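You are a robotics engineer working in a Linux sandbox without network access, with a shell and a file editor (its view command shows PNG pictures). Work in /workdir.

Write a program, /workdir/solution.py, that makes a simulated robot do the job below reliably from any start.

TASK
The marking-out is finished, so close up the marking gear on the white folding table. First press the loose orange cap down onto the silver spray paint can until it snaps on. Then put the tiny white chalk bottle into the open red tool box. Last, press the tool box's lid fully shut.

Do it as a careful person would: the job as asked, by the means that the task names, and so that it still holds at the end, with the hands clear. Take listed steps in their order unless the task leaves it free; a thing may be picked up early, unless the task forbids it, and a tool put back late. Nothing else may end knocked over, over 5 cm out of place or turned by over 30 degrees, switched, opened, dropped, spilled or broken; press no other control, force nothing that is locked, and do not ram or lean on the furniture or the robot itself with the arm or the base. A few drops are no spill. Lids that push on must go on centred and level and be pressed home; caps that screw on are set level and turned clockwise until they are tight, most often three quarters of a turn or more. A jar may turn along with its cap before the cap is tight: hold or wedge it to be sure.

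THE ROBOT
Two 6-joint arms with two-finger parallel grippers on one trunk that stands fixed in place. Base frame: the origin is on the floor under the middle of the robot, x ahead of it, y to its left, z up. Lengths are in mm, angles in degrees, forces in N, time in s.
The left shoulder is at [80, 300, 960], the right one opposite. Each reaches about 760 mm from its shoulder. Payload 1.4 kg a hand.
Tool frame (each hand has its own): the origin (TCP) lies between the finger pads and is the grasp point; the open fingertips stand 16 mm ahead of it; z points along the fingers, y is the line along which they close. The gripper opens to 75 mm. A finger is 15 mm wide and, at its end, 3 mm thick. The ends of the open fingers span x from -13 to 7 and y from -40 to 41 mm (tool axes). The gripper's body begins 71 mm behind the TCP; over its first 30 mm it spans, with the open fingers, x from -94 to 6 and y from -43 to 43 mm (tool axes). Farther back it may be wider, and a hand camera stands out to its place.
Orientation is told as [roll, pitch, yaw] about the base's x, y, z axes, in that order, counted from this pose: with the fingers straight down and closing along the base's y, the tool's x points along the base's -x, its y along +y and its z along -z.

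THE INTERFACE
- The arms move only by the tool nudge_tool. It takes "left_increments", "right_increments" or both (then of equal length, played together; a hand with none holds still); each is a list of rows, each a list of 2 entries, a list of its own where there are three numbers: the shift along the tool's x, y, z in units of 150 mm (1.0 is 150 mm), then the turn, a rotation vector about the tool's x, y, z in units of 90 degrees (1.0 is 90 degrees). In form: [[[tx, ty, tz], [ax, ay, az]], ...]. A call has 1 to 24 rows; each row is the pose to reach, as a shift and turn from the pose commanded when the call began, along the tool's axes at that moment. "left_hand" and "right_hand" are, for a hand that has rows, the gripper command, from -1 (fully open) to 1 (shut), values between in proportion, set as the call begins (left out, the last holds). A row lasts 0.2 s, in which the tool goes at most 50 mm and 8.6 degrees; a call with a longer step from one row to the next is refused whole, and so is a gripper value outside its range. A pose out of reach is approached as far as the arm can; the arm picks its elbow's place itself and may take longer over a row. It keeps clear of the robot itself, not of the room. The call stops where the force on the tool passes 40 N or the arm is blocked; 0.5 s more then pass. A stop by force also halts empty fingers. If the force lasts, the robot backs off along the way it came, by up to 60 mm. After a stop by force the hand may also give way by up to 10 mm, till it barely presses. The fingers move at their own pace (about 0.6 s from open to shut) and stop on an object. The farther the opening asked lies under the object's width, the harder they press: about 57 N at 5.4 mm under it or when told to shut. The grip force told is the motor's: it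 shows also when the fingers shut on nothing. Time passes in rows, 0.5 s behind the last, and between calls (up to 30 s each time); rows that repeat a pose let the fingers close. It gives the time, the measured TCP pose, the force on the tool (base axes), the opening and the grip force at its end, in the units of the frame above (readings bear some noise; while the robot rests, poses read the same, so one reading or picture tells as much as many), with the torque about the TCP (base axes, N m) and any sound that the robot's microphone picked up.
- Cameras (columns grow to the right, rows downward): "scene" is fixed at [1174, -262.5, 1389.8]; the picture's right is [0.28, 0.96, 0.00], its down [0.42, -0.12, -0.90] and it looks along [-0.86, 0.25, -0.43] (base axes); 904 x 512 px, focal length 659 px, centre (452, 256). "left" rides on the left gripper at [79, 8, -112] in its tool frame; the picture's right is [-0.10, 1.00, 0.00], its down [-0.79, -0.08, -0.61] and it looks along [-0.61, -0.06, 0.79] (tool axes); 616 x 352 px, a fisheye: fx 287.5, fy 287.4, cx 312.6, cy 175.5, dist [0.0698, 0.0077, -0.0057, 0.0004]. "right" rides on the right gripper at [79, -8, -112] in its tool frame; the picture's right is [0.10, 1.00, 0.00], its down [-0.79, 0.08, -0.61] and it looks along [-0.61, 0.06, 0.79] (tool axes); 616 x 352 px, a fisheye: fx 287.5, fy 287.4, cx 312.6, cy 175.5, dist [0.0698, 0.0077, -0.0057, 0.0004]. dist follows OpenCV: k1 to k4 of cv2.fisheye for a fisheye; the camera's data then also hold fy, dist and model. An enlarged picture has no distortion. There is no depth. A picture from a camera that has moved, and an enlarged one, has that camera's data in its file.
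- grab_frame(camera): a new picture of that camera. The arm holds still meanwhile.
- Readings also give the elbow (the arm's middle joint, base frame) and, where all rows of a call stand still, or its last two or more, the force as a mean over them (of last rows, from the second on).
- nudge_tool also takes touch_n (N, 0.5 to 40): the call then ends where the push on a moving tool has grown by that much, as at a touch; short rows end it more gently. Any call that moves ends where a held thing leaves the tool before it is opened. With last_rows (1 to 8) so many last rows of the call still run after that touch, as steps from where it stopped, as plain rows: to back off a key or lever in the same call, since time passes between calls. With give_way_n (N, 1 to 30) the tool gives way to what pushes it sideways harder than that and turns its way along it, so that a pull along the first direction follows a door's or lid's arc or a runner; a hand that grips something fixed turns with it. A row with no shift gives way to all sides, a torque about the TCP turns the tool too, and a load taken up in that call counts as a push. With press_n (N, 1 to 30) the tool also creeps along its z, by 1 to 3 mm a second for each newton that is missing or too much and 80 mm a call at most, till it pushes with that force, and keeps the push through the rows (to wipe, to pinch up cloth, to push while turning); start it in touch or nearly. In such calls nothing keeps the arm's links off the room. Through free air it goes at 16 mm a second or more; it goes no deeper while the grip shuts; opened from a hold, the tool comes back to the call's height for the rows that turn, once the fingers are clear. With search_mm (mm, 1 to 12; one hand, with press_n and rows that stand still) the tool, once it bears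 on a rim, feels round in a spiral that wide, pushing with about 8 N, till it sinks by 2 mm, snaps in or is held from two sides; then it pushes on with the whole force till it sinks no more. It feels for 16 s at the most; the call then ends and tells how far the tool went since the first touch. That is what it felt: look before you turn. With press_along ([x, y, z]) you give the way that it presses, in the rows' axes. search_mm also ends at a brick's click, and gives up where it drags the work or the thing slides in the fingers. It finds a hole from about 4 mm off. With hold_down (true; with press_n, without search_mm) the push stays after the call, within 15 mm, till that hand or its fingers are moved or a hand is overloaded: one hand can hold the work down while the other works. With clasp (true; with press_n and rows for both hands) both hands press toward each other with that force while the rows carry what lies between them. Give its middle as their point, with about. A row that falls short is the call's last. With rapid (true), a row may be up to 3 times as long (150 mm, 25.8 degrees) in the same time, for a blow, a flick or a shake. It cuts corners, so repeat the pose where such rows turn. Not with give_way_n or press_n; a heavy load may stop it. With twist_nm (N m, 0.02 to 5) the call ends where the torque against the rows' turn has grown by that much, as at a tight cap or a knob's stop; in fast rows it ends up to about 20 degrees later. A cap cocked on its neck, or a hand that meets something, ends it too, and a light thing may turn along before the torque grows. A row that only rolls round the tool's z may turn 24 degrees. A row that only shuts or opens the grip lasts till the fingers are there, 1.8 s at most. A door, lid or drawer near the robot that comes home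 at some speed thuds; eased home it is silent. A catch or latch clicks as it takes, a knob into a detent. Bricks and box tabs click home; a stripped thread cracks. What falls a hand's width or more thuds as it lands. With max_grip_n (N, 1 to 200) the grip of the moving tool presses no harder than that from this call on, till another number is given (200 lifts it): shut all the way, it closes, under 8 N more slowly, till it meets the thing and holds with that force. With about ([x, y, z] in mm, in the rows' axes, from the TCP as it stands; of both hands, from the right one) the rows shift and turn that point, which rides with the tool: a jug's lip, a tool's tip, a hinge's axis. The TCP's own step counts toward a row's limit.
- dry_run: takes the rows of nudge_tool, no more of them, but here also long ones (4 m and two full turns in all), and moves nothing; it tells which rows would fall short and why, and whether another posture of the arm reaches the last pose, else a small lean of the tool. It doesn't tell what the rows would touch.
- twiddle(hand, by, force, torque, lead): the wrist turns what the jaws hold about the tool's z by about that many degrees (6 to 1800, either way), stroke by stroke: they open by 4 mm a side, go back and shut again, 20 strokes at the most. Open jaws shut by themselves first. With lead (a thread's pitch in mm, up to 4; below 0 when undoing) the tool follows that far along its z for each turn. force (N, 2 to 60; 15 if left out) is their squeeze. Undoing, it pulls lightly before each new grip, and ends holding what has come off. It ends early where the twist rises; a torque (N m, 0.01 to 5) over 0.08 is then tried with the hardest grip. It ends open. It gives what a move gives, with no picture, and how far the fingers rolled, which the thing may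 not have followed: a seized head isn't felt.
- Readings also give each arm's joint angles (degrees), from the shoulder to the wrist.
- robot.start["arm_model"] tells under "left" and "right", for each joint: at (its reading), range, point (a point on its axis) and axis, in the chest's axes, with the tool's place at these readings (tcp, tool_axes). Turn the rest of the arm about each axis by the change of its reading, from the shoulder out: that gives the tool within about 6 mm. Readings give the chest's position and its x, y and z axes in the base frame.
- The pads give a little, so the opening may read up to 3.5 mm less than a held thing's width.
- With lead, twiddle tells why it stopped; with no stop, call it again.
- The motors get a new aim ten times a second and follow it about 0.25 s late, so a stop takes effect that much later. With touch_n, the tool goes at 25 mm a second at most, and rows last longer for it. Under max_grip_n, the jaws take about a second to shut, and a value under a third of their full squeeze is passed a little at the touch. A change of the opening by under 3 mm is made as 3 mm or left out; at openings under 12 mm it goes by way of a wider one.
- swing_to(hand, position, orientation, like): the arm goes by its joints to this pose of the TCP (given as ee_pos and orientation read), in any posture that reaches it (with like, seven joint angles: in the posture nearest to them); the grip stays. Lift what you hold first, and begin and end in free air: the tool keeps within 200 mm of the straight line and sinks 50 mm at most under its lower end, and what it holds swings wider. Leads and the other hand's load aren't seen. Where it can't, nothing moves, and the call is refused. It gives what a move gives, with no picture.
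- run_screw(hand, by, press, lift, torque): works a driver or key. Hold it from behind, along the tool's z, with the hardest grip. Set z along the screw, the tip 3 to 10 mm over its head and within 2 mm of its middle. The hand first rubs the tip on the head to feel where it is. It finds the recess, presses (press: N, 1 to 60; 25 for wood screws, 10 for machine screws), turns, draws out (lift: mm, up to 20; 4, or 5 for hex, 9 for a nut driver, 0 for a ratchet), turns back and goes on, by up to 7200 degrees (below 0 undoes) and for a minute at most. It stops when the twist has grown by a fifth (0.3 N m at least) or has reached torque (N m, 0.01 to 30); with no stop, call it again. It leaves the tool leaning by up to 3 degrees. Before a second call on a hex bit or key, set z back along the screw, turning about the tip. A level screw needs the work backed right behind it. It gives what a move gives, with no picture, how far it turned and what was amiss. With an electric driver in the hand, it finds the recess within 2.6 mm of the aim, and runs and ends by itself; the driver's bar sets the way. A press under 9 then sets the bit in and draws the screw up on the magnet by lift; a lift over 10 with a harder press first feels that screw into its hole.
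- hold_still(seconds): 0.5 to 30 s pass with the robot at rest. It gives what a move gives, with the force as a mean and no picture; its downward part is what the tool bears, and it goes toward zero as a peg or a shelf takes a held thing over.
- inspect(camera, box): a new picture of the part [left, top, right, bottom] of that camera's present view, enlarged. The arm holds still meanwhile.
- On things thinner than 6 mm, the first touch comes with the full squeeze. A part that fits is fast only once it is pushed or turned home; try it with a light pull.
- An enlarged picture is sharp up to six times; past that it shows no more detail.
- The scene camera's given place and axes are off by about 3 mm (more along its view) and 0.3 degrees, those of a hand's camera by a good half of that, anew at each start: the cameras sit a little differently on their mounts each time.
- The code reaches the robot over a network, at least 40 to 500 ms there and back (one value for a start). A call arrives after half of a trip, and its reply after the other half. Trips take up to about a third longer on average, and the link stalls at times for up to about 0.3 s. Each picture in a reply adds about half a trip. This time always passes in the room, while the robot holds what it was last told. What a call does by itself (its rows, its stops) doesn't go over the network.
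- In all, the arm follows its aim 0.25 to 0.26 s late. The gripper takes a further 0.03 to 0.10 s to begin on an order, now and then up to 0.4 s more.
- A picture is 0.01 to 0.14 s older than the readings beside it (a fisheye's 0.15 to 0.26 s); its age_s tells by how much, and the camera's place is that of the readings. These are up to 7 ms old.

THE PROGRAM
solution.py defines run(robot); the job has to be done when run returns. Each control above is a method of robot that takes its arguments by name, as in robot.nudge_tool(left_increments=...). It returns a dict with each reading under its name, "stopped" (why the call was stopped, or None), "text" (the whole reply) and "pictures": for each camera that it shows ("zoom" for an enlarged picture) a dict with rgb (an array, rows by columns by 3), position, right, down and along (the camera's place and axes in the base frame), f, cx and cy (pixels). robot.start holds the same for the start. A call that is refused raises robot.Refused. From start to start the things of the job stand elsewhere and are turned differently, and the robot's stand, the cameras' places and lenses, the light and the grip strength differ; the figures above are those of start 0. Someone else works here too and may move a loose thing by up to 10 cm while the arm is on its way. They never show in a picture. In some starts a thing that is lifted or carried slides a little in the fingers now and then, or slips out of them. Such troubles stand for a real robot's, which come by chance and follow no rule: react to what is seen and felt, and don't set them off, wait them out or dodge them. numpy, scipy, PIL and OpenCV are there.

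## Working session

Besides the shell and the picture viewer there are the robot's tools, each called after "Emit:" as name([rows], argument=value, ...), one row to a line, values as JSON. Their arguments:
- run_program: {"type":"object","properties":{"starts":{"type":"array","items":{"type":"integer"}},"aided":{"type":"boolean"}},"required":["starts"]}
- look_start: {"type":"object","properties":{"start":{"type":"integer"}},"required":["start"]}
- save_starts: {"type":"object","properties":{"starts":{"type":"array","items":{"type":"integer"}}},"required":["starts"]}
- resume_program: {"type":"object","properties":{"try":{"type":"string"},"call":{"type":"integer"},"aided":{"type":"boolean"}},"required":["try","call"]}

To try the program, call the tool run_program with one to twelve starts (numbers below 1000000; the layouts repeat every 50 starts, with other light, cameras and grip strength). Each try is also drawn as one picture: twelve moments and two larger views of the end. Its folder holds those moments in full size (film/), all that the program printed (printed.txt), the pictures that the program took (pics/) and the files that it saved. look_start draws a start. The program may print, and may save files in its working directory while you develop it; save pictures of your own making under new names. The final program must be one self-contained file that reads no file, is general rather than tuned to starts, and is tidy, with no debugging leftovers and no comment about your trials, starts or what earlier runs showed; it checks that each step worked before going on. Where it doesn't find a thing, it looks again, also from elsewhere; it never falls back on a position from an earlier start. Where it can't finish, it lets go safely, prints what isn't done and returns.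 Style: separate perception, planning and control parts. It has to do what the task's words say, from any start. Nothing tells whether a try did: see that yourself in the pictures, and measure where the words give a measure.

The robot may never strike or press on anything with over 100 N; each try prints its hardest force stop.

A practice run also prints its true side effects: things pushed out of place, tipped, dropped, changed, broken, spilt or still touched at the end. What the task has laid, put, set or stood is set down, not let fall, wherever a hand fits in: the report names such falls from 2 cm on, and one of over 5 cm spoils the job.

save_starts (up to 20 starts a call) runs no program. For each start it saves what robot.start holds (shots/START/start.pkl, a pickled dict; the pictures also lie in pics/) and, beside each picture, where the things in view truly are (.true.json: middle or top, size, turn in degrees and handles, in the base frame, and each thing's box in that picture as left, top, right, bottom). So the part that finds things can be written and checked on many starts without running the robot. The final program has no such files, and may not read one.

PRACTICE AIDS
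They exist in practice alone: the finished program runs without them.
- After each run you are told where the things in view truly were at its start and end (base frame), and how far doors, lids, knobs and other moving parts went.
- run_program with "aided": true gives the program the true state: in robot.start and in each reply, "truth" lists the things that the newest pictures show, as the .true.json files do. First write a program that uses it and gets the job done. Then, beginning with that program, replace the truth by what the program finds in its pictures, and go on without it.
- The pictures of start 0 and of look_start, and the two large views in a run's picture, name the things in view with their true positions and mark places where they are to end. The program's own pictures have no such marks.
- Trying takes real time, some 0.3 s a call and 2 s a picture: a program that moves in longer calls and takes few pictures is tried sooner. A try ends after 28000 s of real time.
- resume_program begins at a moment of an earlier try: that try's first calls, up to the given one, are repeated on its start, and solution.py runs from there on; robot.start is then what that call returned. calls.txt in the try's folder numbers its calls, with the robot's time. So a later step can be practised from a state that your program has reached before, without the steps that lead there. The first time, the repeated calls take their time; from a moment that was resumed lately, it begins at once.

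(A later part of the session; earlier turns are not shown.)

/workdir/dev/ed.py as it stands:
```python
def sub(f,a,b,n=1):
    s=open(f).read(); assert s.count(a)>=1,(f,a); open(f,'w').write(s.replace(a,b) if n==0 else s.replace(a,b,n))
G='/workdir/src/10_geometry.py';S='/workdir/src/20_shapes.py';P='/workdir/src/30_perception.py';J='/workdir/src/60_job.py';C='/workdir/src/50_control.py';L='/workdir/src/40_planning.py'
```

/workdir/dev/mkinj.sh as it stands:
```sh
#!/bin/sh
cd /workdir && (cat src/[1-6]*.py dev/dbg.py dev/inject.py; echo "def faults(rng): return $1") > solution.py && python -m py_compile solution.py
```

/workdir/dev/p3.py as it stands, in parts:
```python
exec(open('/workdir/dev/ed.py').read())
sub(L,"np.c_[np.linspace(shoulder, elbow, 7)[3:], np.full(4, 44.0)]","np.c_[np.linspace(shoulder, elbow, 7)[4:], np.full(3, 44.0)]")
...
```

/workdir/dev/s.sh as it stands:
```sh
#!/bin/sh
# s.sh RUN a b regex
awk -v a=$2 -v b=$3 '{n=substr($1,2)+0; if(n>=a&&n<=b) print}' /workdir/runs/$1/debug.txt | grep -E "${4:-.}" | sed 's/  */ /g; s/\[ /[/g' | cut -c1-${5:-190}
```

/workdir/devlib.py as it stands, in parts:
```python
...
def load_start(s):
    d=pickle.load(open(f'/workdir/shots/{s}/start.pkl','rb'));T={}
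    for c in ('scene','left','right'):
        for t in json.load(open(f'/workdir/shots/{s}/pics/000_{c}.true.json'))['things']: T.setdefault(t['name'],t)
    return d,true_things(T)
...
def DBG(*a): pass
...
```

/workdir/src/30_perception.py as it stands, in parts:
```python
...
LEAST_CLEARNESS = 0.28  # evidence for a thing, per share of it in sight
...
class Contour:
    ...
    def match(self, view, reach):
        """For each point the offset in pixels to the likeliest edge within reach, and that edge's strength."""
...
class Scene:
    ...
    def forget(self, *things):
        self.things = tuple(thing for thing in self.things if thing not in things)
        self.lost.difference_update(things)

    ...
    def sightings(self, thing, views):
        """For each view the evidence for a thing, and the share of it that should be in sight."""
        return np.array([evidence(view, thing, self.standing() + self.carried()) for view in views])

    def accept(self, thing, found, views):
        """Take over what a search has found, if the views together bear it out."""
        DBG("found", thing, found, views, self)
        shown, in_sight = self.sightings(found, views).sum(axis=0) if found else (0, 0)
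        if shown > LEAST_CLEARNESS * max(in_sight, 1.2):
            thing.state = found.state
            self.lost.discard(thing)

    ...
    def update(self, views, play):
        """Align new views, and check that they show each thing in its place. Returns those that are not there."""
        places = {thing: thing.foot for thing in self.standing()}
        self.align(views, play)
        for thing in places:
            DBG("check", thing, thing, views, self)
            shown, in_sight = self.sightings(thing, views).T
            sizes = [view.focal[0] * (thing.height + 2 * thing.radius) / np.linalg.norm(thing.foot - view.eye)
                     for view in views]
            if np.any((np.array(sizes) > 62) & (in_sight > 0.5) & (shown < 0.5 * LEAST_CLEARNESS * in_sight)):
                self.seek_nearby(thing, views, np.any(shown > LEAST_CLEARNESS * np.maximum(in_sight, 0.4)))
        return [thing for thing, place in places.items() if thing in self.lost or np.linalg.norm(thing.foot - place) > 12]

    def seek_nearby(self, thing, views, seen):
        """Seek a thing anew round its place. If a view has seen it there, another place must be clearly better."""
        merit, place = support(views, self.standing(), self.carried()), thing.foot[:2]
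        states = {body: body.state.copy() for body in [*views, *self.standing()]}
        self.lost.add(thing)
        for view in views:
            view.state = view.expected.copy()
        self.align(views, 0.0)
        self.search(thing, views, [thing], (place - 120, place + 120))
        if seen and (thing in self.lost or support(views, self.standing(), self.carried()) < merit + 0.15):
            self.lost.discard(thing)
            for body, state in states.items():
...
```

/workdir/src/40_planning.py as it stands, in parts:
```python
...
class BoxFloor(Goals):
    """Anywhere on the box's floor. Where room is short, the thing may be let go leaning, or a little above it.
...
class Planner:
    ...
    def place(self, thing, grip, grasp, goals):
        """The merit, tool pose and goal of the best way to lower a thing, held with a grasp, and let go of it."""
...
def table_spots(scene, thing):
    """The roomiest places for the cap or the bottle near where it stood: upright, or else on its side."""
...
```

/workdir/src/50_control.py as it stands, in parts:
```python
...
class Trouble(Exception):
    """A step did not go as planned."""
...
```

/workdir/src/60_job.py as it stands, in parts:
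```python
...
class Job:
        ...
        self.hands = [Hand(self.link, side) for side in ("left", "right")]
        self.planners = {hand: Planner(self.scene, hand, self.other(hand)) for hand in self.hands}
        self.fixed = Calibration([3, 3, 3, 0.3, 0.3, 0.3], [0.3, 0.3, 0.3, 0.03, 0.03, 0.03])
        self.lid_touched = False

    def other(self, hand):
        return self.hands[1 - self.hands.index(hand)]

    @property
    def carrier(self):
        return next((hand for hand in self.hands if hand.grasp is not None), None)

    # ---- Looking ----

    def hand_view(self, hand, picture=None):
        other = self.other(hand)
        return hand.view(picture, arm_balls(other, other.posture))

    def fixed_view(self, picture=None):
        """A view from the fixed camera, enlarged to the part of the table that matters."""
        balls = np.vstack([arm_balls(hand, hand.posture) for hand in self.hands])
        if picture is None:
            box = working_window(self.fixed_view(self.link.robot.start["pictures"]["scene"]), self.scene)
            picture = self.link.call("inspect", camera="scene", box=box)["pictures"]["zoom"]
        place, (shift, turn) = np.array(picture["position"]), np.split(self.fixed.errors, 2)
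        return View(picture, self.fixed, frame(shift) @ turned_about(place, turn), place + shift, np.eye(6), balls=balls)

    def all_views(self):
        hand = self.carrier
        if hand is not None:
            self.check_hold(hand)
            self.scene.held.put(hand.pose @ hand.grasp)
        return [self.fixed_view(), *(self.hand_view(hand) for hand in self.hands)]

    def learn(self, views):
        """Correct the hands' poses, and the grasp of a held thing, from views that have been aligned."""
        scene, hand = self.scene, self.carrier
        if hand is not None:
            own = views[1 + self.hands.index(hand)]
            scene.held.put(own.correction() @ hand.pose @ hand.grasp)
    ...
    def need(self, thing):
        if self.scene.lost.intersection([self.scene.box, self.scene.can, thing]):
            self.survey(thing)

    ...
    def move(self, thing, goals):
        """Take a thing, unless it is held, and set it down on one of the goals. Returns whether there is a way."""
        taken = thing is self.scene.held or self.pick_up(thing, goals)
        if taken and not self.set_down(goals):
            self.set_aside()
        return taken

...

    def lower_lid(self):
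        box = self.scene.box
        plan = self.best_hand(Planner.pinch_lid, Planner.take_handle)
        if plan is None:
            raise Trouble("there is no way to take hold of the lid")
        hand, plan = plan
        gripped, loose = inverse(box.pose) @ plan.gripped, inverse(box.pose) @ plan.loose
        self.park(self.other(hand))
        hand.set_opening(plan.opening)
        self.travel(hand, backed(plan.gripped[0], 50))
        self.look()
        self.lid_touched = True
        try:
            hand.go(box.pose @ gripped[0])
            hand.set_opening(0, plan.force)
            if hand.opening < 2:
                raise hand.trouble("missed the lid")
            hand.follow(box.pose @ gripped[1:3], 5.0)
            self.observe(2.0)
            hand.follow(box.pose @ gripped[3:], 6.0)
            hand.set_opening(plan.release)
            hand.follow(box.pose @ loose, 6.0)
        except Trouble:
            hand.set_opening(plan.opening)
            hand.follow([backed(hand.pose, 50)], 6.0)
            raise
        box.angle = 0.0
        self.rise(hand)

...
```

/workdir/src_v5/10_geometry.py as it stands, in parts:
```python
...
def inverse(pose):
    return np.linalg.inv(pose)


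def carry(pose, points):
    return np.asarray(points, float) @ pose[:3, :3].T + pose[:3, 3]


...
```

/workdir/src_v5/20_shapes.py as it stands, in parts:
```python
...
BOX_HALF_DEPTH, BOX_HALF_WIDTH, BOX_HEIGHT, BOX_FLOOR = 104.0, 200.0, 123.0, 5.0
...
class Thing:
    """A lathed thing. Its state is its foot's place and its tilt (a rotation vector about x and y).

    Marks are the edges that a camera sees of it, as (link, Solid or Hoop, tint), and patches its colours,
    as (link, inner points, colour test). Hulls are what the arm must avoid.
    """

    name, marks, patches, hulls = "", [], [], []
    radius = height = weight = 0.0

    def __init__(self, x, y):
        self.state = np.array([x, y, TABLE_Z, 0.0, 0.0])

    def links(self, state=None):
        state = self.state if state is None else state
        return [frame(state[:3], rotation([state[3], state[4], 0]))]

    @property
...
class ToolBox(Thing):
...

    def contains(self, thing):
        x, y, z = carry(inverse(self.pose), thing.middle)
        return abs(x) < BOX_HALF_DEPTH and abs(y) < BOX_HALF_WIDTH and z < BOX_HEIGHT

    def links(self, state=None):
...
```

```bash
cd /workdir && ls runs | tail -8 && dev/s.sh 032_start15 5 45 "check|found|grip|plan|EVENT" 190 | head -50
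```

```text
031_start102
031_start59
032_start10
032_start15
032_start3
032_start4
032_start5
032_start6
[9 8s] check tool box [536.6 -80.4 359.8 105. ] err [6.6 9.6 0. ] 0.55(1.0) 0.65(0.3) 0.74(0.2) 1/0.1 10/1.0 2/0.1
[9 14s] found cap [262.6 64.6 740. 0. 0. ] err [2.6 14.6 0. ] 0.94(1.0) 1.02(1.0) 1.07(1.0)
[9 24s] found can [363.4 83.6 740. 0. 0. ] err [3.4 13.6 0.5] 0.56(1.0) 0.48(0.8) 0.55(1.0)
[9 34s] found bottle [370.6 -17.6 740. 0. 0. ] err [1.6 8.4 0.5] 0.57(1.0) 0.48(0.3) 0.60(1.0)
[9 36s] plan left [29.5] Grip(height=38, shallow=0, opening=75.0, force=40, back=60, up=0) [274.2 19.7 778. ] z[0.21, -0.37, -0.91]
[9 37s] plan right [31.7] Grip(height=38, shallow=0, opening=75.0, force=40, back=60, up=0) [274.2 19.7 778. ] z[0.18, 0.68, -0.71]
[11 37s] grip right_hand -1.0 74.9 0.0 [339.7, -234.2, 1009.8]
[16 38s] check tool box [537.1 -82.7 360.7 105. ] err [7.1 7.3 0. ] 0.52(1.0) 0.80(0.6) 0.93(0.3) 1/0.1 5/1.4 3/0.9
[16 38s] check cap [273. 22.3 740. 0. 0. ] err [13. -27.7 0. ] 0.38(0.7) 0.46(0.7) 0.23(1.0)
[16 38s] check can [361.2 76.8 740. 0. 0. ] err [1.2 6.8 0.5] 0.56(0.6) 0.55(1.0) 0.72(0.4)
[16 38s] check bottle [369.8 -20.1 740. 0. 0. ] err [0.8 5.9 0.5] 0.59(1.0) 0.42(0.6) 0.65(1.0)
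[21 40s] check tool box [536.7 -83.5 360.8 105. ] err [6.7 6.5 0. ] 0.52(1.0) 0.79(0.6) 0.82(0.2) 1/0.0 1/0.1 0/0.3
[21 40s] check cap [273.4 23.2 740. 0. 0. ] err [13.4 -26.8 0. ] 0.33(0.7) 0.48(0.7) 0.19(1.0)
[21 40s] check can [360.6 76.1 740. 0. 0. ] err [0.6 6.1 0.5] 0.62(0.6) 0.51(1.0) 0.69(0.3)
[21 40s] check bottle [369.2 -20.6 740. 0. 0. ] err [0.2 5.4 0.5] 0.56(1.0) 0.42(0.6) 0.70(1.0)
[26 40s] grip right_hand 1.0 0.0 10.8 [272.2, 18.0, 778.7]
[29 42s] check tool box [536.2 -83.4 360.7 105. ] err [6.2 6.6 0. ] 0.54(1.0) 0.78(0.6) 0.78(0.2) 0/0.0 1/0.1 1/0.2
[29 42s] check can [360.6 76.1 740. 0. 0. ] err [0.6 6.1 0.5] 0.59(0.6) 0.47(1.0) 0.68(0.5)
[29 42s] check bottle [369.2 -20.8 740. 0. 0. ] err [0.2 5.2 0.5] 0.57(1.0) 0.40(0.6) 0.66(1.0)
[36 45s] check tool box [535.6 -83.2 360.5 105. ] err [5.6 6.8 0. ] 0.54(1.0) 0.76(0.1) 0.77(0.2) 0/0.0 3/0.6 3/1.1
[36 45s] check can [361. 76.2 740. 0. 0. ] err [1. 6.2 0.5] 0.61(0.9) 0.46(0.5) 0.54(1.0)
[36 45s] check bottle [369.7 -20.6 740. 0. 0. ] err [0.7 5.4 0.5] 0.60(1.0) 0.47(0.2) 0.53(1.0)
[36 57s] found cap [393.8 69.7 919.5 -30.4 2.4] err [111.9 17.9 175.6] 0.01(0.7) 0.01(0.2) 0.12(0.4)
[36 96s] found cap [283.5 72.5 740. 0. 0. ] err [0.5 6.5 0. ] 1.06(1.0) 1.02(1.0) 1.05(1.0)
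[36 100s] plan left [9.9] Grip(height=38, shallow=0, opening=75.0, force=40, back=60, up=0) [283.7 73.6 778. ] z[0.11, 0.23, -0.97]
[36 103s] plan right [-200.0] Grip(height=38, shallow=0, opening=75.0, force=40, back=60, up=0) None
[38 103s] grip left_hand -1.0 74.9 0.0 [269.0, 220.1, 1008.0]
[43 105s] check tool box [536.2 -81.1 360.3 105. ] err [6.2 8.9 0. ] 0.54(1.0) 0.72(0.1) 0.88(0.7) 0/0.0 8/1.0 3/0.8
[43 105s] check cap [283.9 73.5 740. 0. 0. ] err [0.9 7.5 0. ] 1.05(1.0) 1.06(0.8) 1.06(1.0)
[43 105s] check can [361. 76.8 740. 0. 0. ] err [1. 6.8 0.5] 0.62(0.4) 0.72(0.6) 0.45(0.4)
[43 105s] check bottle [369.9 -19.7 740. 0. 0. ] err [0.9 6.3 0.5] 0.54(1.0) 0.34(0.3) 0.62(1.0)
```

```bash
cd /workdir && dev/s.sh 032_start4 66 250 "tool box|grip|EVENT|lid " 170 | head -80; echo; dev/s.sh 032_start6 74 130 "tool box|grip|EVENT|found" 170 | head -40
```

```text
[66 64s] grip left_hand -1.0 75.0 0.0 [423.2, 90.9, 940.2]
[70 65s] check tool box [587.3 -49.8 0.2 105. ] err [7.3 -9.8 0. ] 0.71(0.9) 0.60(0.5) 0.85(0.5) 0/0.0 3/0.4 1/0.2
[73 67s] grip right_hand -0.47 55.0 0.0 [259.4, -314.8, 1067.8]
[77 68s] check tool box [588.3 0.2 0.4 105. ] err [8.3 40.2 0. ] 0.48(0.9) 0.42(0.5) 0.80(0.3) 0/0.0 3/0.4 6/1.4
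[83 69s] check tool box [588.1 -0.2 0.7 105. ] err [8.1 39.8 0. ] 0.47(0.9) 0.42(0.5) 0.78(0.2) 0/0.0 0/0.1 2/0.7
[87 70s] grip right_hand 1.0 32.9 9.9 [439.3, -140.1, 788.9]
[91 71s] check tool box [586.9 -1.5 0.7 105. ] err [6.9 38.5 0. ] 0.46(0.9) 0.43(0.5) 0.67(0.3) 0/0.0 0/0.1 1/0.3
[95 74s] check tool box [587.1 -0.9 0.5 105. ] err [7.1 39.1 0. ] 0.47(0.7) 0.42(0.5) 0.00(0.0) 0/0.0 0/0.1 8/1.5
[103 77s] check tool box [588.3 4.2 0.5 105. ] err [8.3 44.2 0. ] 0.48(0.7) 0.44(0.5) 0.00(0.0) 0/0.0 1/0.1 1/0.2
[111 80s] check tool box [588.3 6. 0.4 105. ] err [8.3 46. 0. ] 0.48(0.7) 0.45(0.5) 0.00(0.0) 0/0.0 1/0.1 0/0.1
[113 81s] grip right_hand -0.47 54.8 0.1 [586.3, 36.5, 795.1]
[117 83s] check tool box [587.7 8.1 0.6 105. ] err [7.7 48.1 0. ] 0.49(0.8) 0.45(0.5) 0.00(0.0) 0/0.0 1/0.2 3/0.4
[119 84s] grip left_hand -0.07 40.0 0.0 [255.5, 330.5, 1062.0]
[124 86s] check tool box [587.6 8.1 0.6 105. ] err [7.6 48.1 0. ] 0.45(0.8) 0.51(0.2) 0.45(0.6) 0/0.0 6/1.0 4/0.8
[128 86s] grip left_hand 1.0 0.0 0.1 [735.8, 216.0, 1008.6]
[129 86s] grip left_hand -0.07 40.0 0.1 [735.4, 216.1, 1002.9]
[133 87s] lid [587.4 10.3 0.6 105.3]
[133 88s] check tool box [587.5 10. 0.5 105.3] err [7.5 50. 0. ] 0.46(0.8) 0.47(0.2) 0.45(0.6) 0/0.0 8/1.1 1/0.1
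[140 90s] lid [588.2 8.4 0.4 85.1]
[140 90s] check tool box [588.1 8.3 0.4 85.1] err [8.1 48.3 0. ] 0.53(0.9) 0.28(0.1) 0.66(0.1) 0/0.0 2/0.4 2/0.6
[142 91s] grip right_hand -0.07 39.8 0.2 [337.2, -129.8, 1009.1]
[147 93s] lid [587.7 9.8 0.4 102.5]
[147 94s] check tool box [588.1 9.5 0.1 102.5] err [8.1 49.5 0. ] 0.49(0.9) 0.38(0.6) 0.64(0.4) 0/0.0 2/0.4 21/3.7
[152 95s] lid [588. 9.1 0.3 86. ]
[152 96s] check tool box [588.4 8.9 0.4 86. ] err [8.4 48.9 0. ] 0.54(0.9) 0.36(0.6) 0.48(0.1) 0/0.0 0/0.1 16/2.1
[156 96s] grip right_hand 1.0 0.0 30.8 [731.8, -201.5, 1024.7]
[157 96s] grip right_hand -0.07 40.0 0.0 [731.9, -201.5, 1024.7]
[161 97s] lid [587.7 9.7 0.5 100.7]
[161 98s] check tool box [588. 9.7 0.4 100.7] err [8. 49.7 0. ] 0.50(0.9) 0.38(0.6) 0.55(0.2) 0/0.0 0/0.0 6/1.5
[167 99s] lid [588.4 8.4 0.3 85.5]
[167 100s] check tool box [587.9 8.6 0.3 85.5] err [7.9 48.6 0. ] 0.53(0.9) 0.27(0.1) 0.52(0.1) 0/0.0 1/0.1 12/2.8
[169 101s] grip left_hand -0.07 40.0 0.1 [201.0, 150.3, 1006.2]
[174 102s] lid [587.9 8.9 0.5 86.2]
[174 103s] check tool box [588.6 9. 0.5 86.2] err [8.6 49. 0. ] 0.51(0.8) 0.53(0.3) 0.44(0.6) 0/0.0 16/3.0 2/0.6
[179 104s] lid [588.6 9.2 0.4 92.4]
[179 106s] check tool box [588.8 9. 0.5 92.4] err [8.8 49. 0. ] 0.47(0.8) 0.45(0.1) 0.44(0.6) 0/0.0 3/0.4 1/0.1
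[182 106s] grip left_hand 1.0 0.0 0.1 [741.5, 224.2, 995.3]
[183 106s] grip left_hand -0.07 40.0 0.0 [741.6, 223.1, 995.7]
[187 107s] lid [589. 9.5 0.3 59.4]
[187 109s] check tool box [588.9 9.5 0.3 59.4] err [8.9 49.5 0. ] 0.50(0.9) 0.25(0.1) 0.40(0.6) 0/0.0 0/0.0 0/0.1
[194 111s] lid [589.4 8.4 0.3 85.4]
[194 112s] check tool box [587.7 4.7 -0.1 85.4] err [7.7 44.7 0. ] 0.53(0.9) 0.43(0.3) 0.47(0.2) 0/0.0 3/5.0 3/0.2
[197 113s] grip right_hand -0.07 40.0 0.1 [340.5, -127.7, 1008.5]
[202 114s] lid [588.2 -13.6 0. 95.7]
[202 115s] check tool box [588.4 -14.8 0.2 95.7] err [8.4 25.2 0. ] 0.56(0.9) 0.49(0.6) 0.66(0.4) 0/0.0 7/1.3 7/1.6
[207 116s] lid [585.4 -38.3 1.7 101.5]
[207 117s] check tool box [584.5 -41.4 2.1 101.5] err [4.5 -1.4 0. ] 0.68(0.9) 0.60(0.6) 0.75(0.1) 0/0.0 2/0.6 5/0.8
[210 117s] grip right_hand 1.0 5.2 5.7 [735.1, -237.2, 1026.0]
[214 118s] lid [588. -44.2 0.3 78.4]
[214 120s] check tool box [588.4 -44.5 0.3 78.4] err [8.4 -4.5 0. ] 0.70(0.9) 0.61(0.6) 0.84(0.1) 0/0.0 2/0.6 10/1.3
[215 120s] EVENT None stopped in row 17 (right hand): the held thing left the tool; the commanded pose is now the measured one
[216 120s] grip right_hand -0.07 40.4 0.0 [568.4, -238.7, 990.8]
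[220 121s] lid [585.2 -46.6 -0.2 36.8]
[220 121s] check tool box [585.6 -47.1 -0.3 36.8] err [7.6 -7.1 0. ] 0.67(0.8) 0.59(0.7) 0.82(0.4) 0/0.0 2/0.8 10/1.6
[223 122s] EVENT click None
[226 123s] lid [591.3 -48.5 1.2 -0.4]
[226 124s] check tool box [592.1 -49.5 1.3 -0.4] err [9.1 -9.5 0. ] 0.74(0.9) 0.71(0.4) 0.82(0.4) 0/0.0 2/1.0 6/1.6
[229 124s] grip right_hand 1.0 0.0 30.4 [340.8, -121.4, 1010.6]
[234 125s] lid [589.5 -46.9 1.1 -0. ]
[234 126s] check tool box [590. -48.7 0.9 -0. ] err [7. -8.7 0. ] 0.74(0.8) 0.78(0.8) 0.81(0.6) 1/0.0 8/0.6 5/0.5
[247 128s] lid [589.8 -48.7 0.8 0.1]
[247 129s] check tool box [590.2 -49.4 0.8 0.1] err [7.2 -9.4 0. ] 0.75(0.8) 0.79(0.7) 0.81(0.6) 0/0.0 1/0.1 1/0.1

[77 57s] check tool box [543.3 -51.4 0.4 105. ] err [13.3 -11.4 0. ] 0.81(0.8) 0.76(0.6) 0.61(0.3) 0/0.0 0/0.0 2/0.3
[78 62s] grip right_hand -0.47 55.1 0.0 [350.8, 51.2, 986.7]
[83 64s] check tool box [545.6 -113.3 0.5 105. ] err [15.6 -73.3 0. ] 0.52(0.8) 0.36(0.5) 0.79(0.4) 0/0.0 0/0.2 4/1.2
[91 66s] check tool box [544.5 -112.6 0.4 105. ] err [14.5 -72.6 0. ] 0.53(0.8) 0.39(0.5) 0.88(0.2) 0/0.0 0/0.1 3/0.4
[94 66s] grip right_hand 1.0 32.6 15.8 [358.2, -44.4, 778.2]
[98 68s] check tool box [545.6 -111.4 0.5 105. ] err [15.6 -71.4 0. ] 0.53(0.8) 0.38(0.5) 0.88(0.2) 0/0.0 1/0.2 1/0.2
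[99 69s] EVENT None stopped in row 6 (right hand): the held thing left the tool; the commanded pose is now the measured one
[102 71s] check tool box [546.3 -107.3 0.7 105. ] err [16.3 -67.3 0. ] 0.53(0.8) 0.32(0.6) 0.41(0.6) 0/0.0 0/0.1 2/0.4
[109 73s] check tool box [545.4 -92. 0.4 105. ] err [15.4 -52. 0. ] 0.50(0.9) 0.29(0.4) 0.41(0.5) 0/0.0 6/0.9 4/0.6
[109 108s] found bottle [383.1 -55.4 740. 0. 0. ] err [11.1 -9.4 0.5] 0.54(0.4) 0.49(1.0) 0.56(1.0)
[111 112s] grip right_hand -0.47 54.7 0.1 [327.1, -222.3, 1011.9]
[116 114s] check tool box [546.2 -87.8 0.5 105. ] err [16.2 -47.8 0. ] 0.53(0.8) 0.38(0.6) 0.58(0.5) 0/0.0 2/0.8 3/0.6
[121 116s] check tool box [546.2 -86.8 0.6 105. ] err [16.2 -46.8 0. ] 0.53(0.8) 0.41(0.5) 0.59(0.4) 0/0.0 1/0.2 1/0.5
[125 116s] grip right_hand 1.0 32.6 10.6 [372.4, -47.8, 775.1]
[129 118s] check tool box [546.5 -84.6 0.4 105. ] err [16.5 -44.6 0. ] 0.54(0.8) 0.46(0.5) 0.61(0.3) 0/0.0 1/0.2 2/0.3
```

```bash
cd /workdir && cat > dev/x7.py <<'E'
import re,glob,collections,numpy as np
R=collections.defaultdict(list)
for f in sorted(glob.glob('/workdir/runs/02[479]*/debug.txt')+glob.glob('/workdir/runs/03[01]*/debug.txt')):
    last={}
    for l in open(f):
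        m=re.match(r'\[(\d+) \S+ (check|found) (tool box|cap|can|bottle) ',l)
        if not m: continue
        ev=np.array(re.findall(r'(-?[\d.]+)\(([\d.]+)\)',l),float)
        if len(ev)!=3 or ev[:,1].sum()<0.3: continue
        c=(ev[:,0]*ev[:,1]).sum()/ev[:,1].sum(); n=m[3]
        if m[2]=='check' and n in last: R[n].append((c/last[n],c,ev[:,1].sum(),f.split('/')[-2],m[1]))
        if c>0.28: last[n]=c
for n,r in R.items():
    a=np.array([x[:3] for x in r]); print(n,len(a),'ratio pct',np.percentile(a[:,0],[0,1,2,5,10]).round(2),'clear pct',np.percentile(a[:,1],[0,1,5,50,95]).round(2),'<.8:',(a[:,0]<.8).sum(),'<.85',(a[:,0]<.85).sum())
    print('   ',[(round(x[0],2),round(x[2],1),x[3][:3]+x[3][9:],x[4]) for x in sorted(r)[:6]])
E
python dev/x7.py
```

```text
tool box 624 ratio pct [0.83 0.91 0.92 0.94 0.96] clear pct [0.57 0.61 0.66 0.76 0.89] <.8: 0 <.85 1
    [(np.float64(0.83), np.float64(1.9), '03052', '348'), (np.float64(0.87), np.float64(1.5), '02924', '46'), (np.float64(0.88), np.float64(1.2), '03052', '121'), (np.float64(0.88), np.float64(2.3), '03052', '154'), (np.float64(0.9), np.float64(1.6), '03052', '192'), (np.float64(0.91), np.float64(1.7), '03159', '212')]
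cap 119 ratio pct [0.83 0.87 0.88 0.92 0.94] clear pct [0.75 0.8  0.92 0.99 1.04] <.8: 0 <.85 1
    [(np.float64(0.83), np.float64(1.0), '03159', '212'), (np.float64(0.87), np.float64(2.0), '02920', '52'), (np.float64(0.88), np.float64(2.8), '02924', '53'), (np.float64(0.9), np.float64(2.0), '02413', '19'), (np.float64(0.92), np.float64(2.9), '02921', '23'), (np.float64(0.92), np.float64(1.9), '03052', '24')]
can 575 ratio pct [0.23 0.76 0.82 0.87 0.92] clear pct [0.18 0.44 0.51 0.78 0.94] <.8: 10 <.85 21
    [(np.float64(0.23), np.float64(2.1), '03052', '335'), (np.float64(0.32), np.float64(2.0), '03052', '270'), (np.float64(0.34), np.float64(2.2), '0309', '228'), (np.float64(0.58), np.float64(1.7), '03052', '301'), (np.float64(0.68), np.float64(1.8), '03052', '276'), (np.float64(0.74), np.float64(1.7), '02415', '74')]
bottle 313 ratio pct [0.28 0.56 0.59 0.69 0.86] clear pct [0.09 0.23 0.3  0.53 0.65] <.8: 24 <.85 31
    [(np.float64(0.28), np.float64(1.0), '0272', '69'), (np.float64(0.37), np.float64(1.0), '03052', '24'), (np.float64(0.46), np.float64(0.5), '02921', '244'), (np.float64(0.56), np.float64(1.5), '031102', '68'), (np.float64(0.56), np.float64(0.4), '0241', '26'), (np.float64(0.58), np.float64(1.3), '02924', '19')]
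```

```bash
cd /workdir && python - <<'E'
exec(open('/workdir/dev/ed.py').read())
sub(P,'''        for thing in places:
            DBG("check", thing, thing, views, self)
            shown, in_sight = self.sightings(thing, views).T
            sizes = [view.focal[0] * (thing.height + 2 * thing.radius) / np.linalg.norm(thing.foot - view.eye)
                     for view in views]
            if np.any((np.array(sizes) > 62) & (in_sight > 0.5) & (shown < 0.5 * LEAST_CLEARNESS * in_sight)):
                self.seek_nearby(thing, views, np.any(shown > LEAST_CLEARNESS * np.maximum(in_sight, 0.4)))
        return [thing for thing, place in places.items() if thing in self.lost or np.linalg.norm(thing.foot - place) > 12]

    def seek_nearby(self, thing, views, seen):
        """Seek a thing anew round its place. If a view has seen it there, another place must be clearly better."""
''','''        for thing in places:
            self.check(thing, views)
        return [thing for thing, place in places.items()
                if thing in self.lost or np.linalg.norm(thing.foot - place) > 12]

    def check(self, thing, views):
        """Seek a thing anew if a near view plainly lacks it, or if the near views show it less clearly than before."""
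        DBG("check", thing, thing, views, self)
        shown, in_sight = self.sightings(thing, views).T
        near = np.array([view.focal[0] * (thing.height + 2 * thing.radius) > 62 * np.linalg.norm(thing.foot - view.eye)
                         for view in views])
        lacking = np.any(near & (in_sight > 0.5) & (shown < 0.5 * LEAST_CLEARNESS * in_sight))
        clearness = shown @ near / (in_sight @ near) if in_sight @ near > 0.8 else thing.clearness
        faded, thing.clearness = clearness < 0.8 * thing.clearness, max(clearness, 0.9 * thing.clearness)
        if lacking or faded:
            self.seek_nearby(thing, views, not lacking or np.any(shown > LEAST_CLEARNESS * np.maximum(in_sight, 0.4)))

    def seek_nearby(self, thing, views, seen):
        """Seek a thing anew round its place. If it may still be there, another place must be clearly better."""
''')
sub(P,'''            thing.state = found.state
''','''            thing.state, thing.clearness = found.state, shown / in_sight
''')
sub(S,"    radius = height = weight = 0.0\n","    radius = height = weight = clearness = 0.0\n")
sub(S,'''    as (link, inner points, colour test). Hulls are what the arm must avoid.
''','''    as (link, inner points, colour test). Hulls are what the arm must avoid. Clearness is how well views
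    have shown it lately.
''')
sub(S,'''    def contains(self, thing):
        x, y, z = carry(inverse(self.pose), thing.middle)
        return abs(x) < BOX_HALF_DEPTH and abs(y) < BOX_HALF_WIDTH and z < BOX_HEIGHT
''','''    def contains(self, thing, height):
        """Whether a thing's middle is over the box's floor, and below that height."""
        x, y, z = carry(inverse(self.pose), thing.middle)
        return abs(x) < BOX_HALF_DEPTH and abs(y) < BOX_HALF_WIDTH and z < height
''')
a=open(J).read()
i=a.index("    @property\n    def bottle_stowed"); j=a.index("    def lower_lid")
a=a[:i]+'''    @property
    def bottle_stowed(self):
        return self.scene.held is not self.scene.bottle and self.scene.box.contains(self.scene.bottle, 70)

    def stow_bottle(self):
        """Set the bottle down in the box, by way of a roomier place if need be, and anew if it has fallen in."""
        scene = self.scene
        box, bottle = scene.box, scene.bottle
        if not self.bottle_stowed:
            try:
                self.need(bottle)
            except Trouble:
                if not box.contains(bottle, np.inf):
                    raise
                print("The bottle fell over the box and is nowhere in sight: it is taken to lie behind a wall.")
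                return scene.forget(bottle)
            if not self.move(bottle, BoxFloor(box, bottle, 30)) and not self.bottle_stowed:
                self.move(bottle, table_spots(scene, bottle))
                any(self.move(bottle, BoxFloor(box, bottle, most_fall)) for most_fall in (30, 44))
        if not self.bottle_stowed:
            raise Trouble("the bottle could not be brought into the box")
        scene.forget(bottle)

'''+a[j:]
open(J,'w').write(a)
E
grep -n "contains" src/*.py
dev/mkinj.sh "[[('slip','bottle',0.8)],[('move','cap','cap',rng.uniform(20,45)),('move','bottle','bottle',rng.uniform(15,30))],[('move','cap','can',rng.uniform(15,35)),('move','bottle','tool box',rng.uniform(40,100))]][int(rng.integers(3))]"
python - <<'E'
import sys; sys.path.insert(0,'/workdir')
from devlib import *
for n in range(30):
    st,T=load_start(n); k=int(abs(st['left_ee_pos'][0]*10+st['right_ee_pos'][1]*70)); rng=np.random.default_rng(k)
    [rng.uniform(40,100) for _ in range(4)]; print(n,int(rng.integers(3)),end='; ')
E
```

```text
src/20_shapes.py:220:    def contains(self, thing, height):
src/60_job.py:309:        return self.scene.held is not self.scene.bottle and self.scene.box.contains(self.scene.bottle, 70)
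src/60_job.py:319:                if not box.contains(bottle, np.inf):
0 2; 1 1; 2 1; 3 0; 4 2; 5 0; 6 2; 7 0; 8 0; 9 0; 10 1; 11 0; 12 2; 13 2; 14 2; 15 1; 16 1; 17 2; 18 0; 19 1; 20 2; 21 2; 22 1; 23 0; 24 0; 25 2; 26 0; 27 1; 28 0; 29 2; 
```

Emit:
run_program(starts=[7,8,11,15,4,12], aided=true)

```text
start 7: the program ran to its end; ended at 393 s after 197 calls; force stops 0; side effects: none; picture: runs/033_start7/film.png
truly, at the start (base frame, mm): marking paint can middle [357.0, 84.0, 842.0], turned -7.0 degrees; chalk bottle middle [274.0, -35.0, 777.0], turned 82.0 degrees; tool box middle [596.0, -33.0, 801.0], turned -89.0 degrees; tool box lid middle [771.0, -31.0, 957.0], turned to 105.0 degrees (shut 0.0, open 105.0); delivery note middle [420.0, 340.0, 740.0], its own corners [[346.0, 181.0, 740.0], [552.0, 225.0, 740.0], [494.0, 499.0, 740.0], [288.0, 455.0, 740.0]], 100% lying open; travel mug lid middle [600.0, 465.0, 938.0], turned 0.0 degrees; travel mug middle [600.0, 465.0, 833.0], turned 0.0 degrees; marking paint cap middle [260.0, 100.0, 768.0], turned 0.0 degrees; white screw carton middle [472.0, -515.0, 875.0], turned -4.0 degrees; site radio volume dial middle [814.0, -217.0, 838.0], turned to 0.0 degrees (shut 0.0, open 120.0); anchor box middle [810.0, 220.0, 777.0], turned -12.0 degrees; folding plan table middle [578.0, 667.0, 370.0], turned 0.0 degrees; orange carton back flap middle [744.0, -490.0, 918.0], turned to 118.0 degrees (shut 0.0, open 200.0)
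truly, at the end (base frame, mm): marking paint can middle [357.0, 84.0, 842.0], turned -7.0 degrees; tool box middle [596.0, -33.0, 801.0], turned -90.0 degrees; tool box lid middle [595.0, -33.0, 907.0], turned to -0.0 degrees (shut 0.0, open 105.0); marking paint cap middle [357.0, 84.0, 933.0], turned -29.0 degrees; white screw carton middle [472.0, -515.0, 875.0], turned -4.0 degrees; delivery note middle [420.0, 340.0, 740.0], its own corners [[346.0, 181.0, 740.0], [552.0, 225.0, 740.0], [494.0, 499.0, 740.0], [288.0, 455.0, 740.0]], 100% lying open; travel mug lid middle [600.0, 465.0, 938.0], turned 0.0 degrees; travel mug middle [600.0, 465.0, 833.0], turned 0.0 degrees
truly, parts that move: tool box lid turns from 0 (shut) to 105 (open) degrees: 105 at the start, -0 to 105 on the way, -0 at the end; site radio volume dial turns from 0 (shut) to 120 (open) degrees: 0 at the start, 0 to 0 on the way, 0 at the end; orange carton back flap turns from 0 (shut) to 200 (open) degrees: 118 at the start, 118 to 118 on the way, 118 at the end; site radio tuning dial turns from 0 (shut) to 180 (open) degrees: 0 at the start, 0 to 0 on the way, 0 at the end
faults [('slip', 'bottle', 0.8)]
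stow_bottle: the right hand was stopped: stopped in row 6 (right hand): the held thing left the tool; the commanded pose is now the measured one

start 8: the program ran to its end; ended at 307 s after 151 calls; force stops 0; side effects: chalk bottle was dropped, not set down; chalk bottle was let fall 19 cm into its place; picture: runs/033_start8/film.png
truly, at the start (base frame, mm): marking paint can middle [399.0, 24.0, 842.0], turned 145.0 degrees; chalk bottle middle [376.0, -139.0, 777.0], turned 122.0 degrees; tool box middle [580.0, 10.0, 801.0], turned -90.0 degrees; tool box lid middle [755.0, 10.0, 957.0], turned to 105.0 degrees (shut 0.0, open 105.0); delivery note middle [470.0, 390.0, 740.0], its own corners [[396.0, 231.0, 740.0], [602.0, 275.0, 740.0], [544.0, 549.0, 740.0], [338.0, 505.0, 740.0]], 100% lying open; marking paint cap middle [310.0, 150.0, 768.0], turned 0.0 degrees; white screw carton middle [522.0, -465.0, 875.0], turned -4.0 degrees; travel mug lid middle [650.0, 515.0, 938.0], turned 0.0 degrees; travel mug middle [650.0, 515.0, 833.0], turned 0.0 degrees
truly, at the end (base frame, mm): marking paint can middle [399.0, 24.0, 842.0], turned 145.0 degrees; tool box middle [580.0, 10.0, 801.0], turned -90.0 degrees; tool box lid middle [579.0, 10.0, 907.0], turned to -0.0 degrees (shut 0.0, open 105.0); marking paint cap middle [399.0, 24.0, 933.0], turned 14.0 degrees; white screw carton middle [522.0, -465.0, 875.0], turned -4.0 degrees; delivery note middle [470.0, 390.0, 740.0], its own corners [[396.0, 231.0, 740.0], [602.0, 275.0, 740.0], [544.0, 549.0, 740.0], [338.0, 505.0, 740.0]], 100% lying open; travel mug lid middle [650.0, 515.0, 938.0], turned 0.0 degrees
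truly, parts that move: tool box lid turns from 0 (shut) to 105 (open) degrees: 105 at the start, -0 to 105 on the way, -0 at the end; site radio volume dial turns from 0 (shut) to 120 (open) degrees: 0 at the start, 0 to 0 on the way, 0 at the end; site radio tuning dial turns from 0 (shut) to 180 (open) degrees: 0 at the start, 0 to 0 on the way, 0 at the end; orange carton back flap turns from 0 (shut) to 200 (open) degrees: 118 at the start, 118 to 118 on the way, 118 at the end
faults [('slip', 'bottle', 0.8)]
INJECTED slip of bottle at [568. -30. 925.] call 89
stow_bottle: the left hand was stopped: the held thing left the tool

start 11: the program ran to its end; ended at 295 s after 139 calls; force stops 0; side effects: chalk bottle was dropped, not set down; chalk bottle was let fall 14 cm into its place; picture: runs/033_start11/film.png
truly, at the start (base frame, mm): marking paint can middle [405.0, 75.0, 842.0], turned 22.0 degrees; chalk bottle middle [370.0, -79.0, 777.0], turned -36.0 degrees; tool box middle [580.0, 10.0, 801.0], turned -90.0 degrees; tool box lid middle [755.0, 10.0, 957.0], turned to 105.0 degrees (shut 0.0, open 105.0); delivery note middle [470.0, 390.0, 740.0], its own corners [[396.0, 231.0, 740.0], [602.0, 275.0, 740.0], [544.0, 549.0, 740.0], [338.0, 505.0, 740.0]], 100% lying open; marking paint cap middle [310.0, 150.0, 768.0], turned 0.0 degrees; white screw carton middle [522.0, -465.0, 875.0], turned -4.0 degrees; travel mug lid middle [650.0, 515.0, 938.0], turned 0.0 degrees; travel mug middle [650.0, 515.0, 833.0], turned 0.0 degrees
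truly, at the end (base frame, mm): marking paint can middle [405.0, 75.0, 842.0], turned 22.0 degrees; tool box middle [579.0, 10.0, 801.0], turned -90.0 degrees; tool box lid middle [578.0, 10.0, 907.0], turned to -0.0 degrees (shut 0.0, open 105.0); marking paint cap middle [405.0, 75.0, 933.0], turned 15.0 degrees; white screw carton middle [522.0, -465.0, 875.0], turned -4.0 degrees; delivery note middle [470.0, 390.0, 740.0], its own corners [[396.0, 231.0, 740.0], [602.0, 275.0, 740.0], [544.0, 549.0, 740.0], [338.0, 505.0, 740.0]], 100% lying open
truly, parts that move: tool box lid turns from 0 (shut) to 105 (open) degrees: 105 at the start, -0 to 105 on the way, -0 at the end; site radio volume dial turns from 0 (shut) to 120 (open) degrees: 0 at the start, 0 to 0 on the way, 0 at the end; site radio tuning dial turns from 0 (shut) to 180 (open) degrees: 0 at the start, 0 to 0 on the way, 0 at the end
faults [('slip', 'bottle', 0.8)]
INJECTED slip of bottle at [580. -25. 878.] call 81
stow_bottle: the left hand was stopped: the held thing left the tool

start 15: the program ran to its end; ended at 359 s after 182 calls; force stops 0; side effects: none; picture: runs/033_start15/film.png
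truly, at the start (base frame, mm): marking paint can middle [360.0, 70.0, 842.0], turned 0.0 degrees; chalk bottle middle [369.0, -26.0, 777.0], turned -34.0 degrees; tool box middle [530.0, -90.0, 801.0], turned -90.0 degrees; tool box lid middle [705.0, -90.0, 957.0], turned to 105.0 degrees (shut 0.0, open 105.0); delivery note middle [420.0, 290.0, 740.0], its own corners [[346.0, 131.0, 740.0], [552.0, 175.0, 740.0], [494.0, 449.0, 740.0], [288.0, 405.0, 740.0]], 100% lying open; travel mug lid middle [600.0, 415.0, 938.0], turned 0.0 degrees; travel mug middle [600.0, 415.0, 833.0], turned 0.0 degrees; white screw carton middle [472.0, -565.0, 875.0], turned -4.0 degrees; marking paint cap middle [260.0, 50.0, 768.0], turned 0.0 degrees; folding plan table middle [578.0, 617.0, 370.0], turned 0.0 degrees; orange carton back flap middle [744.0, -540.0, 918.0], turned to 118.0 degrees (shut 0.0, open 200.0); anchor box middle [810.0, 170.0, 777.0], turned -12.0 degrees
truly, at the end (base frame, mm): marking paint can middle [359.0, 69.0, 842.0], turned 0.0 degrees; tool box middle [530.0, -90.0, 801.0], turned -90.0 degrees; tool box lid middle [529.0, -90.0, 907.0], turned to -0.0 degrees (shut 0.0, open 105.0); marking paint cap middle [359.0, 69.0, 933.0], turned -60.0 degrees; delivery note middle [420.0, 290.0, 740.0], its own corners [[346.0, 131.0, 740.0], [552.0, 175.0, 740.0], [494.0, 449.0, 740.0], [288.0, 405.0, 740.0]], 100% lying open; travel mug lid middle [600.0, 415.0, 938.0], turned 0.0 degrees; white screw carton middle [472.0, -565.0, 875.0], turned -4.0 degrees; travel mug middle [600.0, 415.0, 833.0], turned 0.0 degrees
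truly, parts that move: tool box lid turns from 0 (shut) to 105 (open) degrees: 105 at the start, -0 to 105 on the way, -0 at the end; orange carton back flap turns from 0 (shut) to 200 (open) degrees: 118 at the start, 118 to 118 on the way, 118 at the end; site radio tuning dial turns from 0 (shut) to 180 (open) degrees: 0 at the start, 0 to 0 on the way, 0 at the end; site radio volume dial turns from 0 (shut) to 120 (open) degrees: 0 at the start, 0 to 0 on the way, 0 at the end
faults [('move', 'cap', 'cap', 20.555241200831905), ('move', 'bottle', 'bottle', 21.656707031398554)]
INJECTED belief shift of cap [  7. -19.] call 9
cap_can: the cap is not where it was
INJECTED belief shift of bottle [-5. 21.] call 79
stow_bottle: the bottle is not where it was

start 4: the program ran to its end; ended at 347 s after 178 calls; force stops 0; side effects: none; picture: runs/033_start4/film.png
truly, at the start (base frame, mm): marking paint can middle [421.0, 90.0, 842.0], turned 100.0 degrees; chalk bottle middle [439.0, -145.0, 777.0], turned 83.0 degrees; tool box middle [580.0, -40.0, 801.0], turned -90.0 degrees; tool box lid middle [755.0, -40.0, 957.0], turned to 105.0 degrees (shut 0.0, open 105.0); delivery note middle [470.0, 340.0, 740.0], its own corners [[396.0, 181.0, 740.0], [602.0, 225.0, 740.0], [544.0, 499.0, 740.0], [338.0, 455.0, 740.0]], 100% lying open; marking paint cap middle [310.0, 100.0, 768.0], turned 0.0 degrees; travel mug lid middle [650.0, 465.0, 938.0], turned 0.0 degrees; travel mug middle [650.0, 465.0, 833.0], turned 0.0 degrees; white screw carton middle [522.0, -515.0, 875.0], turned -4.0 degrees
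truly, at the end (base frame, mm): marking paint can middle [421.0, 90.0, 842.0], turned 100.0 degrees; tool box middle [586.0, -41.0, 801.0], turned -89.0 degrees; tool box lid middle [585.0, -41.0, 907.0], turned to -0.0 degrees (shut 0.0, open 105.0); marking paint cap middle [421.0, 90.0, 933.0], turned 61.0 degrees; delivery note middle [470.0, 340.0, 740.0], its own corners [[396.0, 181.0, 740.0], [602.0, 225.0, 740.0], [544.0, 499.0, 740.0], [338.0, 455.0, 740.0]], 100% lying open; white screw carton middle [522.0, -515.0, 875.0], turned -4.0 degrees; travel mug lid middle [650.0, 465.0, 938.0], turned 0.0 degrees
truly, parts that move: tool box lid turns from 0 (shut) to 105 (open) degrees: 105 at the start, -0 to 105 on the way, -0 at the end; orange carton back flap turns from 0 (shut) to 200 (open) degrees: 118 at the start, 118 to 118 on the way, 118 at the end; site radio volume dial turns from 0 (shut) to 120 (open) degrees: 0 at the start, 0 to 0 on the way, 0 at the end; site radio tuning dial turns from 0 (shut) to 180 (open) degrees: -0 at the start, -0 to -0 on the way, 0 at the end
faults [('move', 'cap', 'can', 16.79677880895873), ('move', 'bottle', 'tool box', 50.41895180836583)]
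INJECTED belief shift of can [-15.   7.] call 8
cap_can: the can is not where it was
INJECTED belief shift of tool box [50.  1.] call 72
stow_bottle: the tool box is not where it was

start 12: the program ran to its end; ended at 334 s after 186 calls; force stops 0; side effects: none; picture: runs/033_start12/film.png
truly, at the start (base frame, mm): marking paint can middle [367.0, 106.0, 842.0], turned -96.0 degrees; chalk bottle middle [331.0, 22.0, 777.0], turned 167.0 degrees; tool box middle [530.0, -40.0, 801.0], turned -90.0 degrees; tool box lid middle [705.0, -40.0, 957.0], turned to 105.0 degrees (shut 0.0, open 105.0); delivery note middle [420.0, 340.0, 740.0], its own corners [[346.0, 181.0, 740.0], [552.0, 225.0, 740.0], [494.0, 499.0, 740.0], [288.0, 455.0, 740.0]], 100% lying open; marking paint cap middle [260.0, 100.0, 768.0], turned 0.0 degrees; travel mug lid middle [600.0, 465.0, 938.0], turned 0.0 degrees; travel mug middle [600.0, 465.0, 833.0], turned 0.0 degrees; white screw carton middle [472.0, -515.0, 875.0], turned -4.0 degrees; anchor box middle [810.0, 220.0, 777.0], turned -12.0 degrees; orange carton back flap middle [744.0, -490.0, 918.0], turned to 118.0 degrees (shut 0.0, open 200.0)
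truly, at the end (base frame, mm): marking paint can middle [367.0, 106.0, 842.0], turned -96.0 degrees; tool box middle [526.0, -40.0, 801.0], turned -91.0 degrees; tool box lid middle [525.0, -40.0, 907.0], turned to -0.0 degrees (shut 0.0, open 105.0); marking paint cap middle [367.0, 106.0, 933.0], turned 45.0 degrees; white screw carton middle [472.0, -515.0, 875.0], turned -4.0 degrees; delivery note middle [420.0, 340.0, 740.0], its own corners [[346.0, 181.0, 740.0], [552.0, 225.0, 740.0], [494.0, 499.0, 740.0], [288.0, 455.0, 740.0]], 100% lying open; travel mug lid middle [600.0, 465.0, 938.0], turned 0.0 degrees; travel mug middle [600.0, 465.0, 833.0], turned 0.0 degrees
truly, parts that move: tool box lid turns from 0 (shut) to 105 (open) degrees: 105 at the start, -0 to 105 on the way, -0 at the end; orange carton back flap turns from 0 (shut) to 200 (open) degrees: 118 at the start, 118 to 118 on the way, 118 at the end; site radio tuning dial turns from 0 (shut) to 180 (open) degrees: 0 at the start, 0 to 0 on the way, 0 at the end; site radio volume dial turns from 0 (shut) to 120 (open) degrees: 0 at the start, 0 to 0 on the way, 0 at the end
faults [('move', 'cap', 'can', 26.042235809705446), ('move', 'bottle', 'tool box', 89.752081828938)]
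INJECTED belief shift of can [ -8. -25.] call 8
cap_can: the can is not where it was
INJECTED belief shift of tool box [ 73. -52.] call 78
stow_bottle: the tool box is not where it was
```

```bash
cd /workdir && dev/s.sh 033_start8 86 120 "bottle|plan|place|grip|EVENT" 170 | head -30; echo; dev/s.sh 033_start11 79 110 "bottle|plan|place|grip|EVENT" 170 | head -30; echo; dev/s.sh 033_start7 70 150 "found|plan|place|grip|EVENT" 150 | head -30
```

```text
[86 83s] held bottle [356.7 -144.5 752. -1. 1.5] err [-13.4 -9.8 2.5] 0.44(0.8)
[86 84s] joint bottle [356.9 -145.3 751.5 -1.1 1.3] err [-13.2 -10.6 2. ] -0.01(0.1) 0.44(0.8) 0.39(0.6)
[86 84s] place 28.6 [[1. 0.3 0. 571.6]
[88 84s] EVENT thud None
[88 84s] grip left_hand -0.12 42.1 0.1 [581.7, -21.3, 930.3]
[89 84s] grip left_hand 1.0 0.7 0.1 [581.5, -21.4, 930.7]
[100 129s] found bottle [537. -43.4 757. -31.2 82. ] err [-9. -7.1 -2.5] 0.00(0.0) 0.00(0.0) 0.73(0.9)
[100 131s] plan left [33.8] [718.7 197.9 1018.5] z[0.93, 0.0, -0.37][559.2 197.6 986.6] z[1.0, 0.0, -0.05][423.1 194.7 868.5] z[0.91, 0.33, -0.26]
[100 131s] plan right [33.0] [719.4 -196.1 1018.5] z[0.93, 0.0, -0.37][559.9 -196.4 986.6] z[1.0, 0.0, -0.05][423.3 -196.7 868.5] z[0.97, 0.0, -0.26]
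[102 131s] grip left_hand -0.07 39.6 0.1 [280.3, 241.3, 1008.5]
[113 133s] grip left_hand 1.0 5.4 6.6 [729.1, 207.6, 1019.1]
[119 136s] grip left_hand 0.33 25.2 0.1 [568.8, 207.6, 981.0]

[80 66s] EVENT thud None
[80 66s] grip left_hand -0.12 42.0 0.1 [582.5, -43.7, 905.6]
[81 66s] grip left_hand 1.0 0.4 0.0 [582.0, -43.5, 901.9]
[92 112s] found bottle [598. -54.5 757. 52.9 69.8] err [-4.2 5.8 -2.4] 0.81(0.3) 0.00(0.0) 0.61(0.7)
[92 113s] plan left [33.2] [725.4 211.8 1018.5] z[0.93, -0.0, -0.37][565.9 212.2 986.6] z[1.0, -0.0, -0.05][429.8 209.8 868.5] z[0.91, 0.33, -0.26]
[92 114s] plan right [32.4] [724.6 -182.2 1018.5] z[0.97, -0.0, -0.24][565.1 -181.8 986.6] z[1.0, -0.0, -0.05][428.5 -181.5 868.5] z[0.97, -0.0, -0.26]
[95 114s] grip left_hand -0.07 40.5 0.2 [413.1, 221.2, 1011.7]
[102 116s] grip left_hand 1.0 5.5 6.5 [719.5, 206.5, 1043.0]
[108 119s] grip left_hand 0.33 25.3 0.1 [551.7, 206.3, 1005.2]
[109 119s] EVENT click None

[72 65s] plan left [24.9] Grip(height=42, shallow=0, opening=55, force=15, back=44, up=0) [262.4 -38.6 782. ] z[0.09, -0.24, -0.97]
[72 67s] plan right [27.8] Grip(height=42, shallow=0, opening=55, force=15, back=44, up=0) [262.4 -38.6 782. ] z[0.02, 0.26, -0.97]
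[73 67s] grip right_hand -0.47 55.1 0.1 [342.7, 60.0, 989.1]
[92 72s] grip right_hand 1.0 33.0 11.2 [276.9, -41.5, 781.1]
[96 74s] place 25.8 [[0.3 1. 0. 540.9]
[97 74s] EVENT None stopped in row 6 (right hand): the held thing left the tool; the commanded pose is now the measured one
[107 137s] found bottle [258.4 -9.1 740. 0. 0. ] err [-13.6 -3.1 0.5] 0.45(0.7) 0.47(1.0) 0.51(1.0)
[107 143s] plan left [24.5] Grip(height=42, shallow=0, opening=55, force=15, back=44, up=0) [258.5 -9. 782. ] z[0.09, -0.24, -0.97]
[107 146s] plan right [27.5] Grip(height=42, shallow=0, opening=55, force=15, back=44, up=0) [258.5 -9. 782. ] z[-0.11, 0.41, -0.91]
[110 146s] grip right_hand -0.47 54.7 0.1 [217.0, -143.8, 1010.1]
[125 150s] grip right_hand 1.0 33.0 12.3 [274.2, -10.3, 777.7]
[129 152s] place 21.2 [[-0.3 1. 0. 539.9]
```

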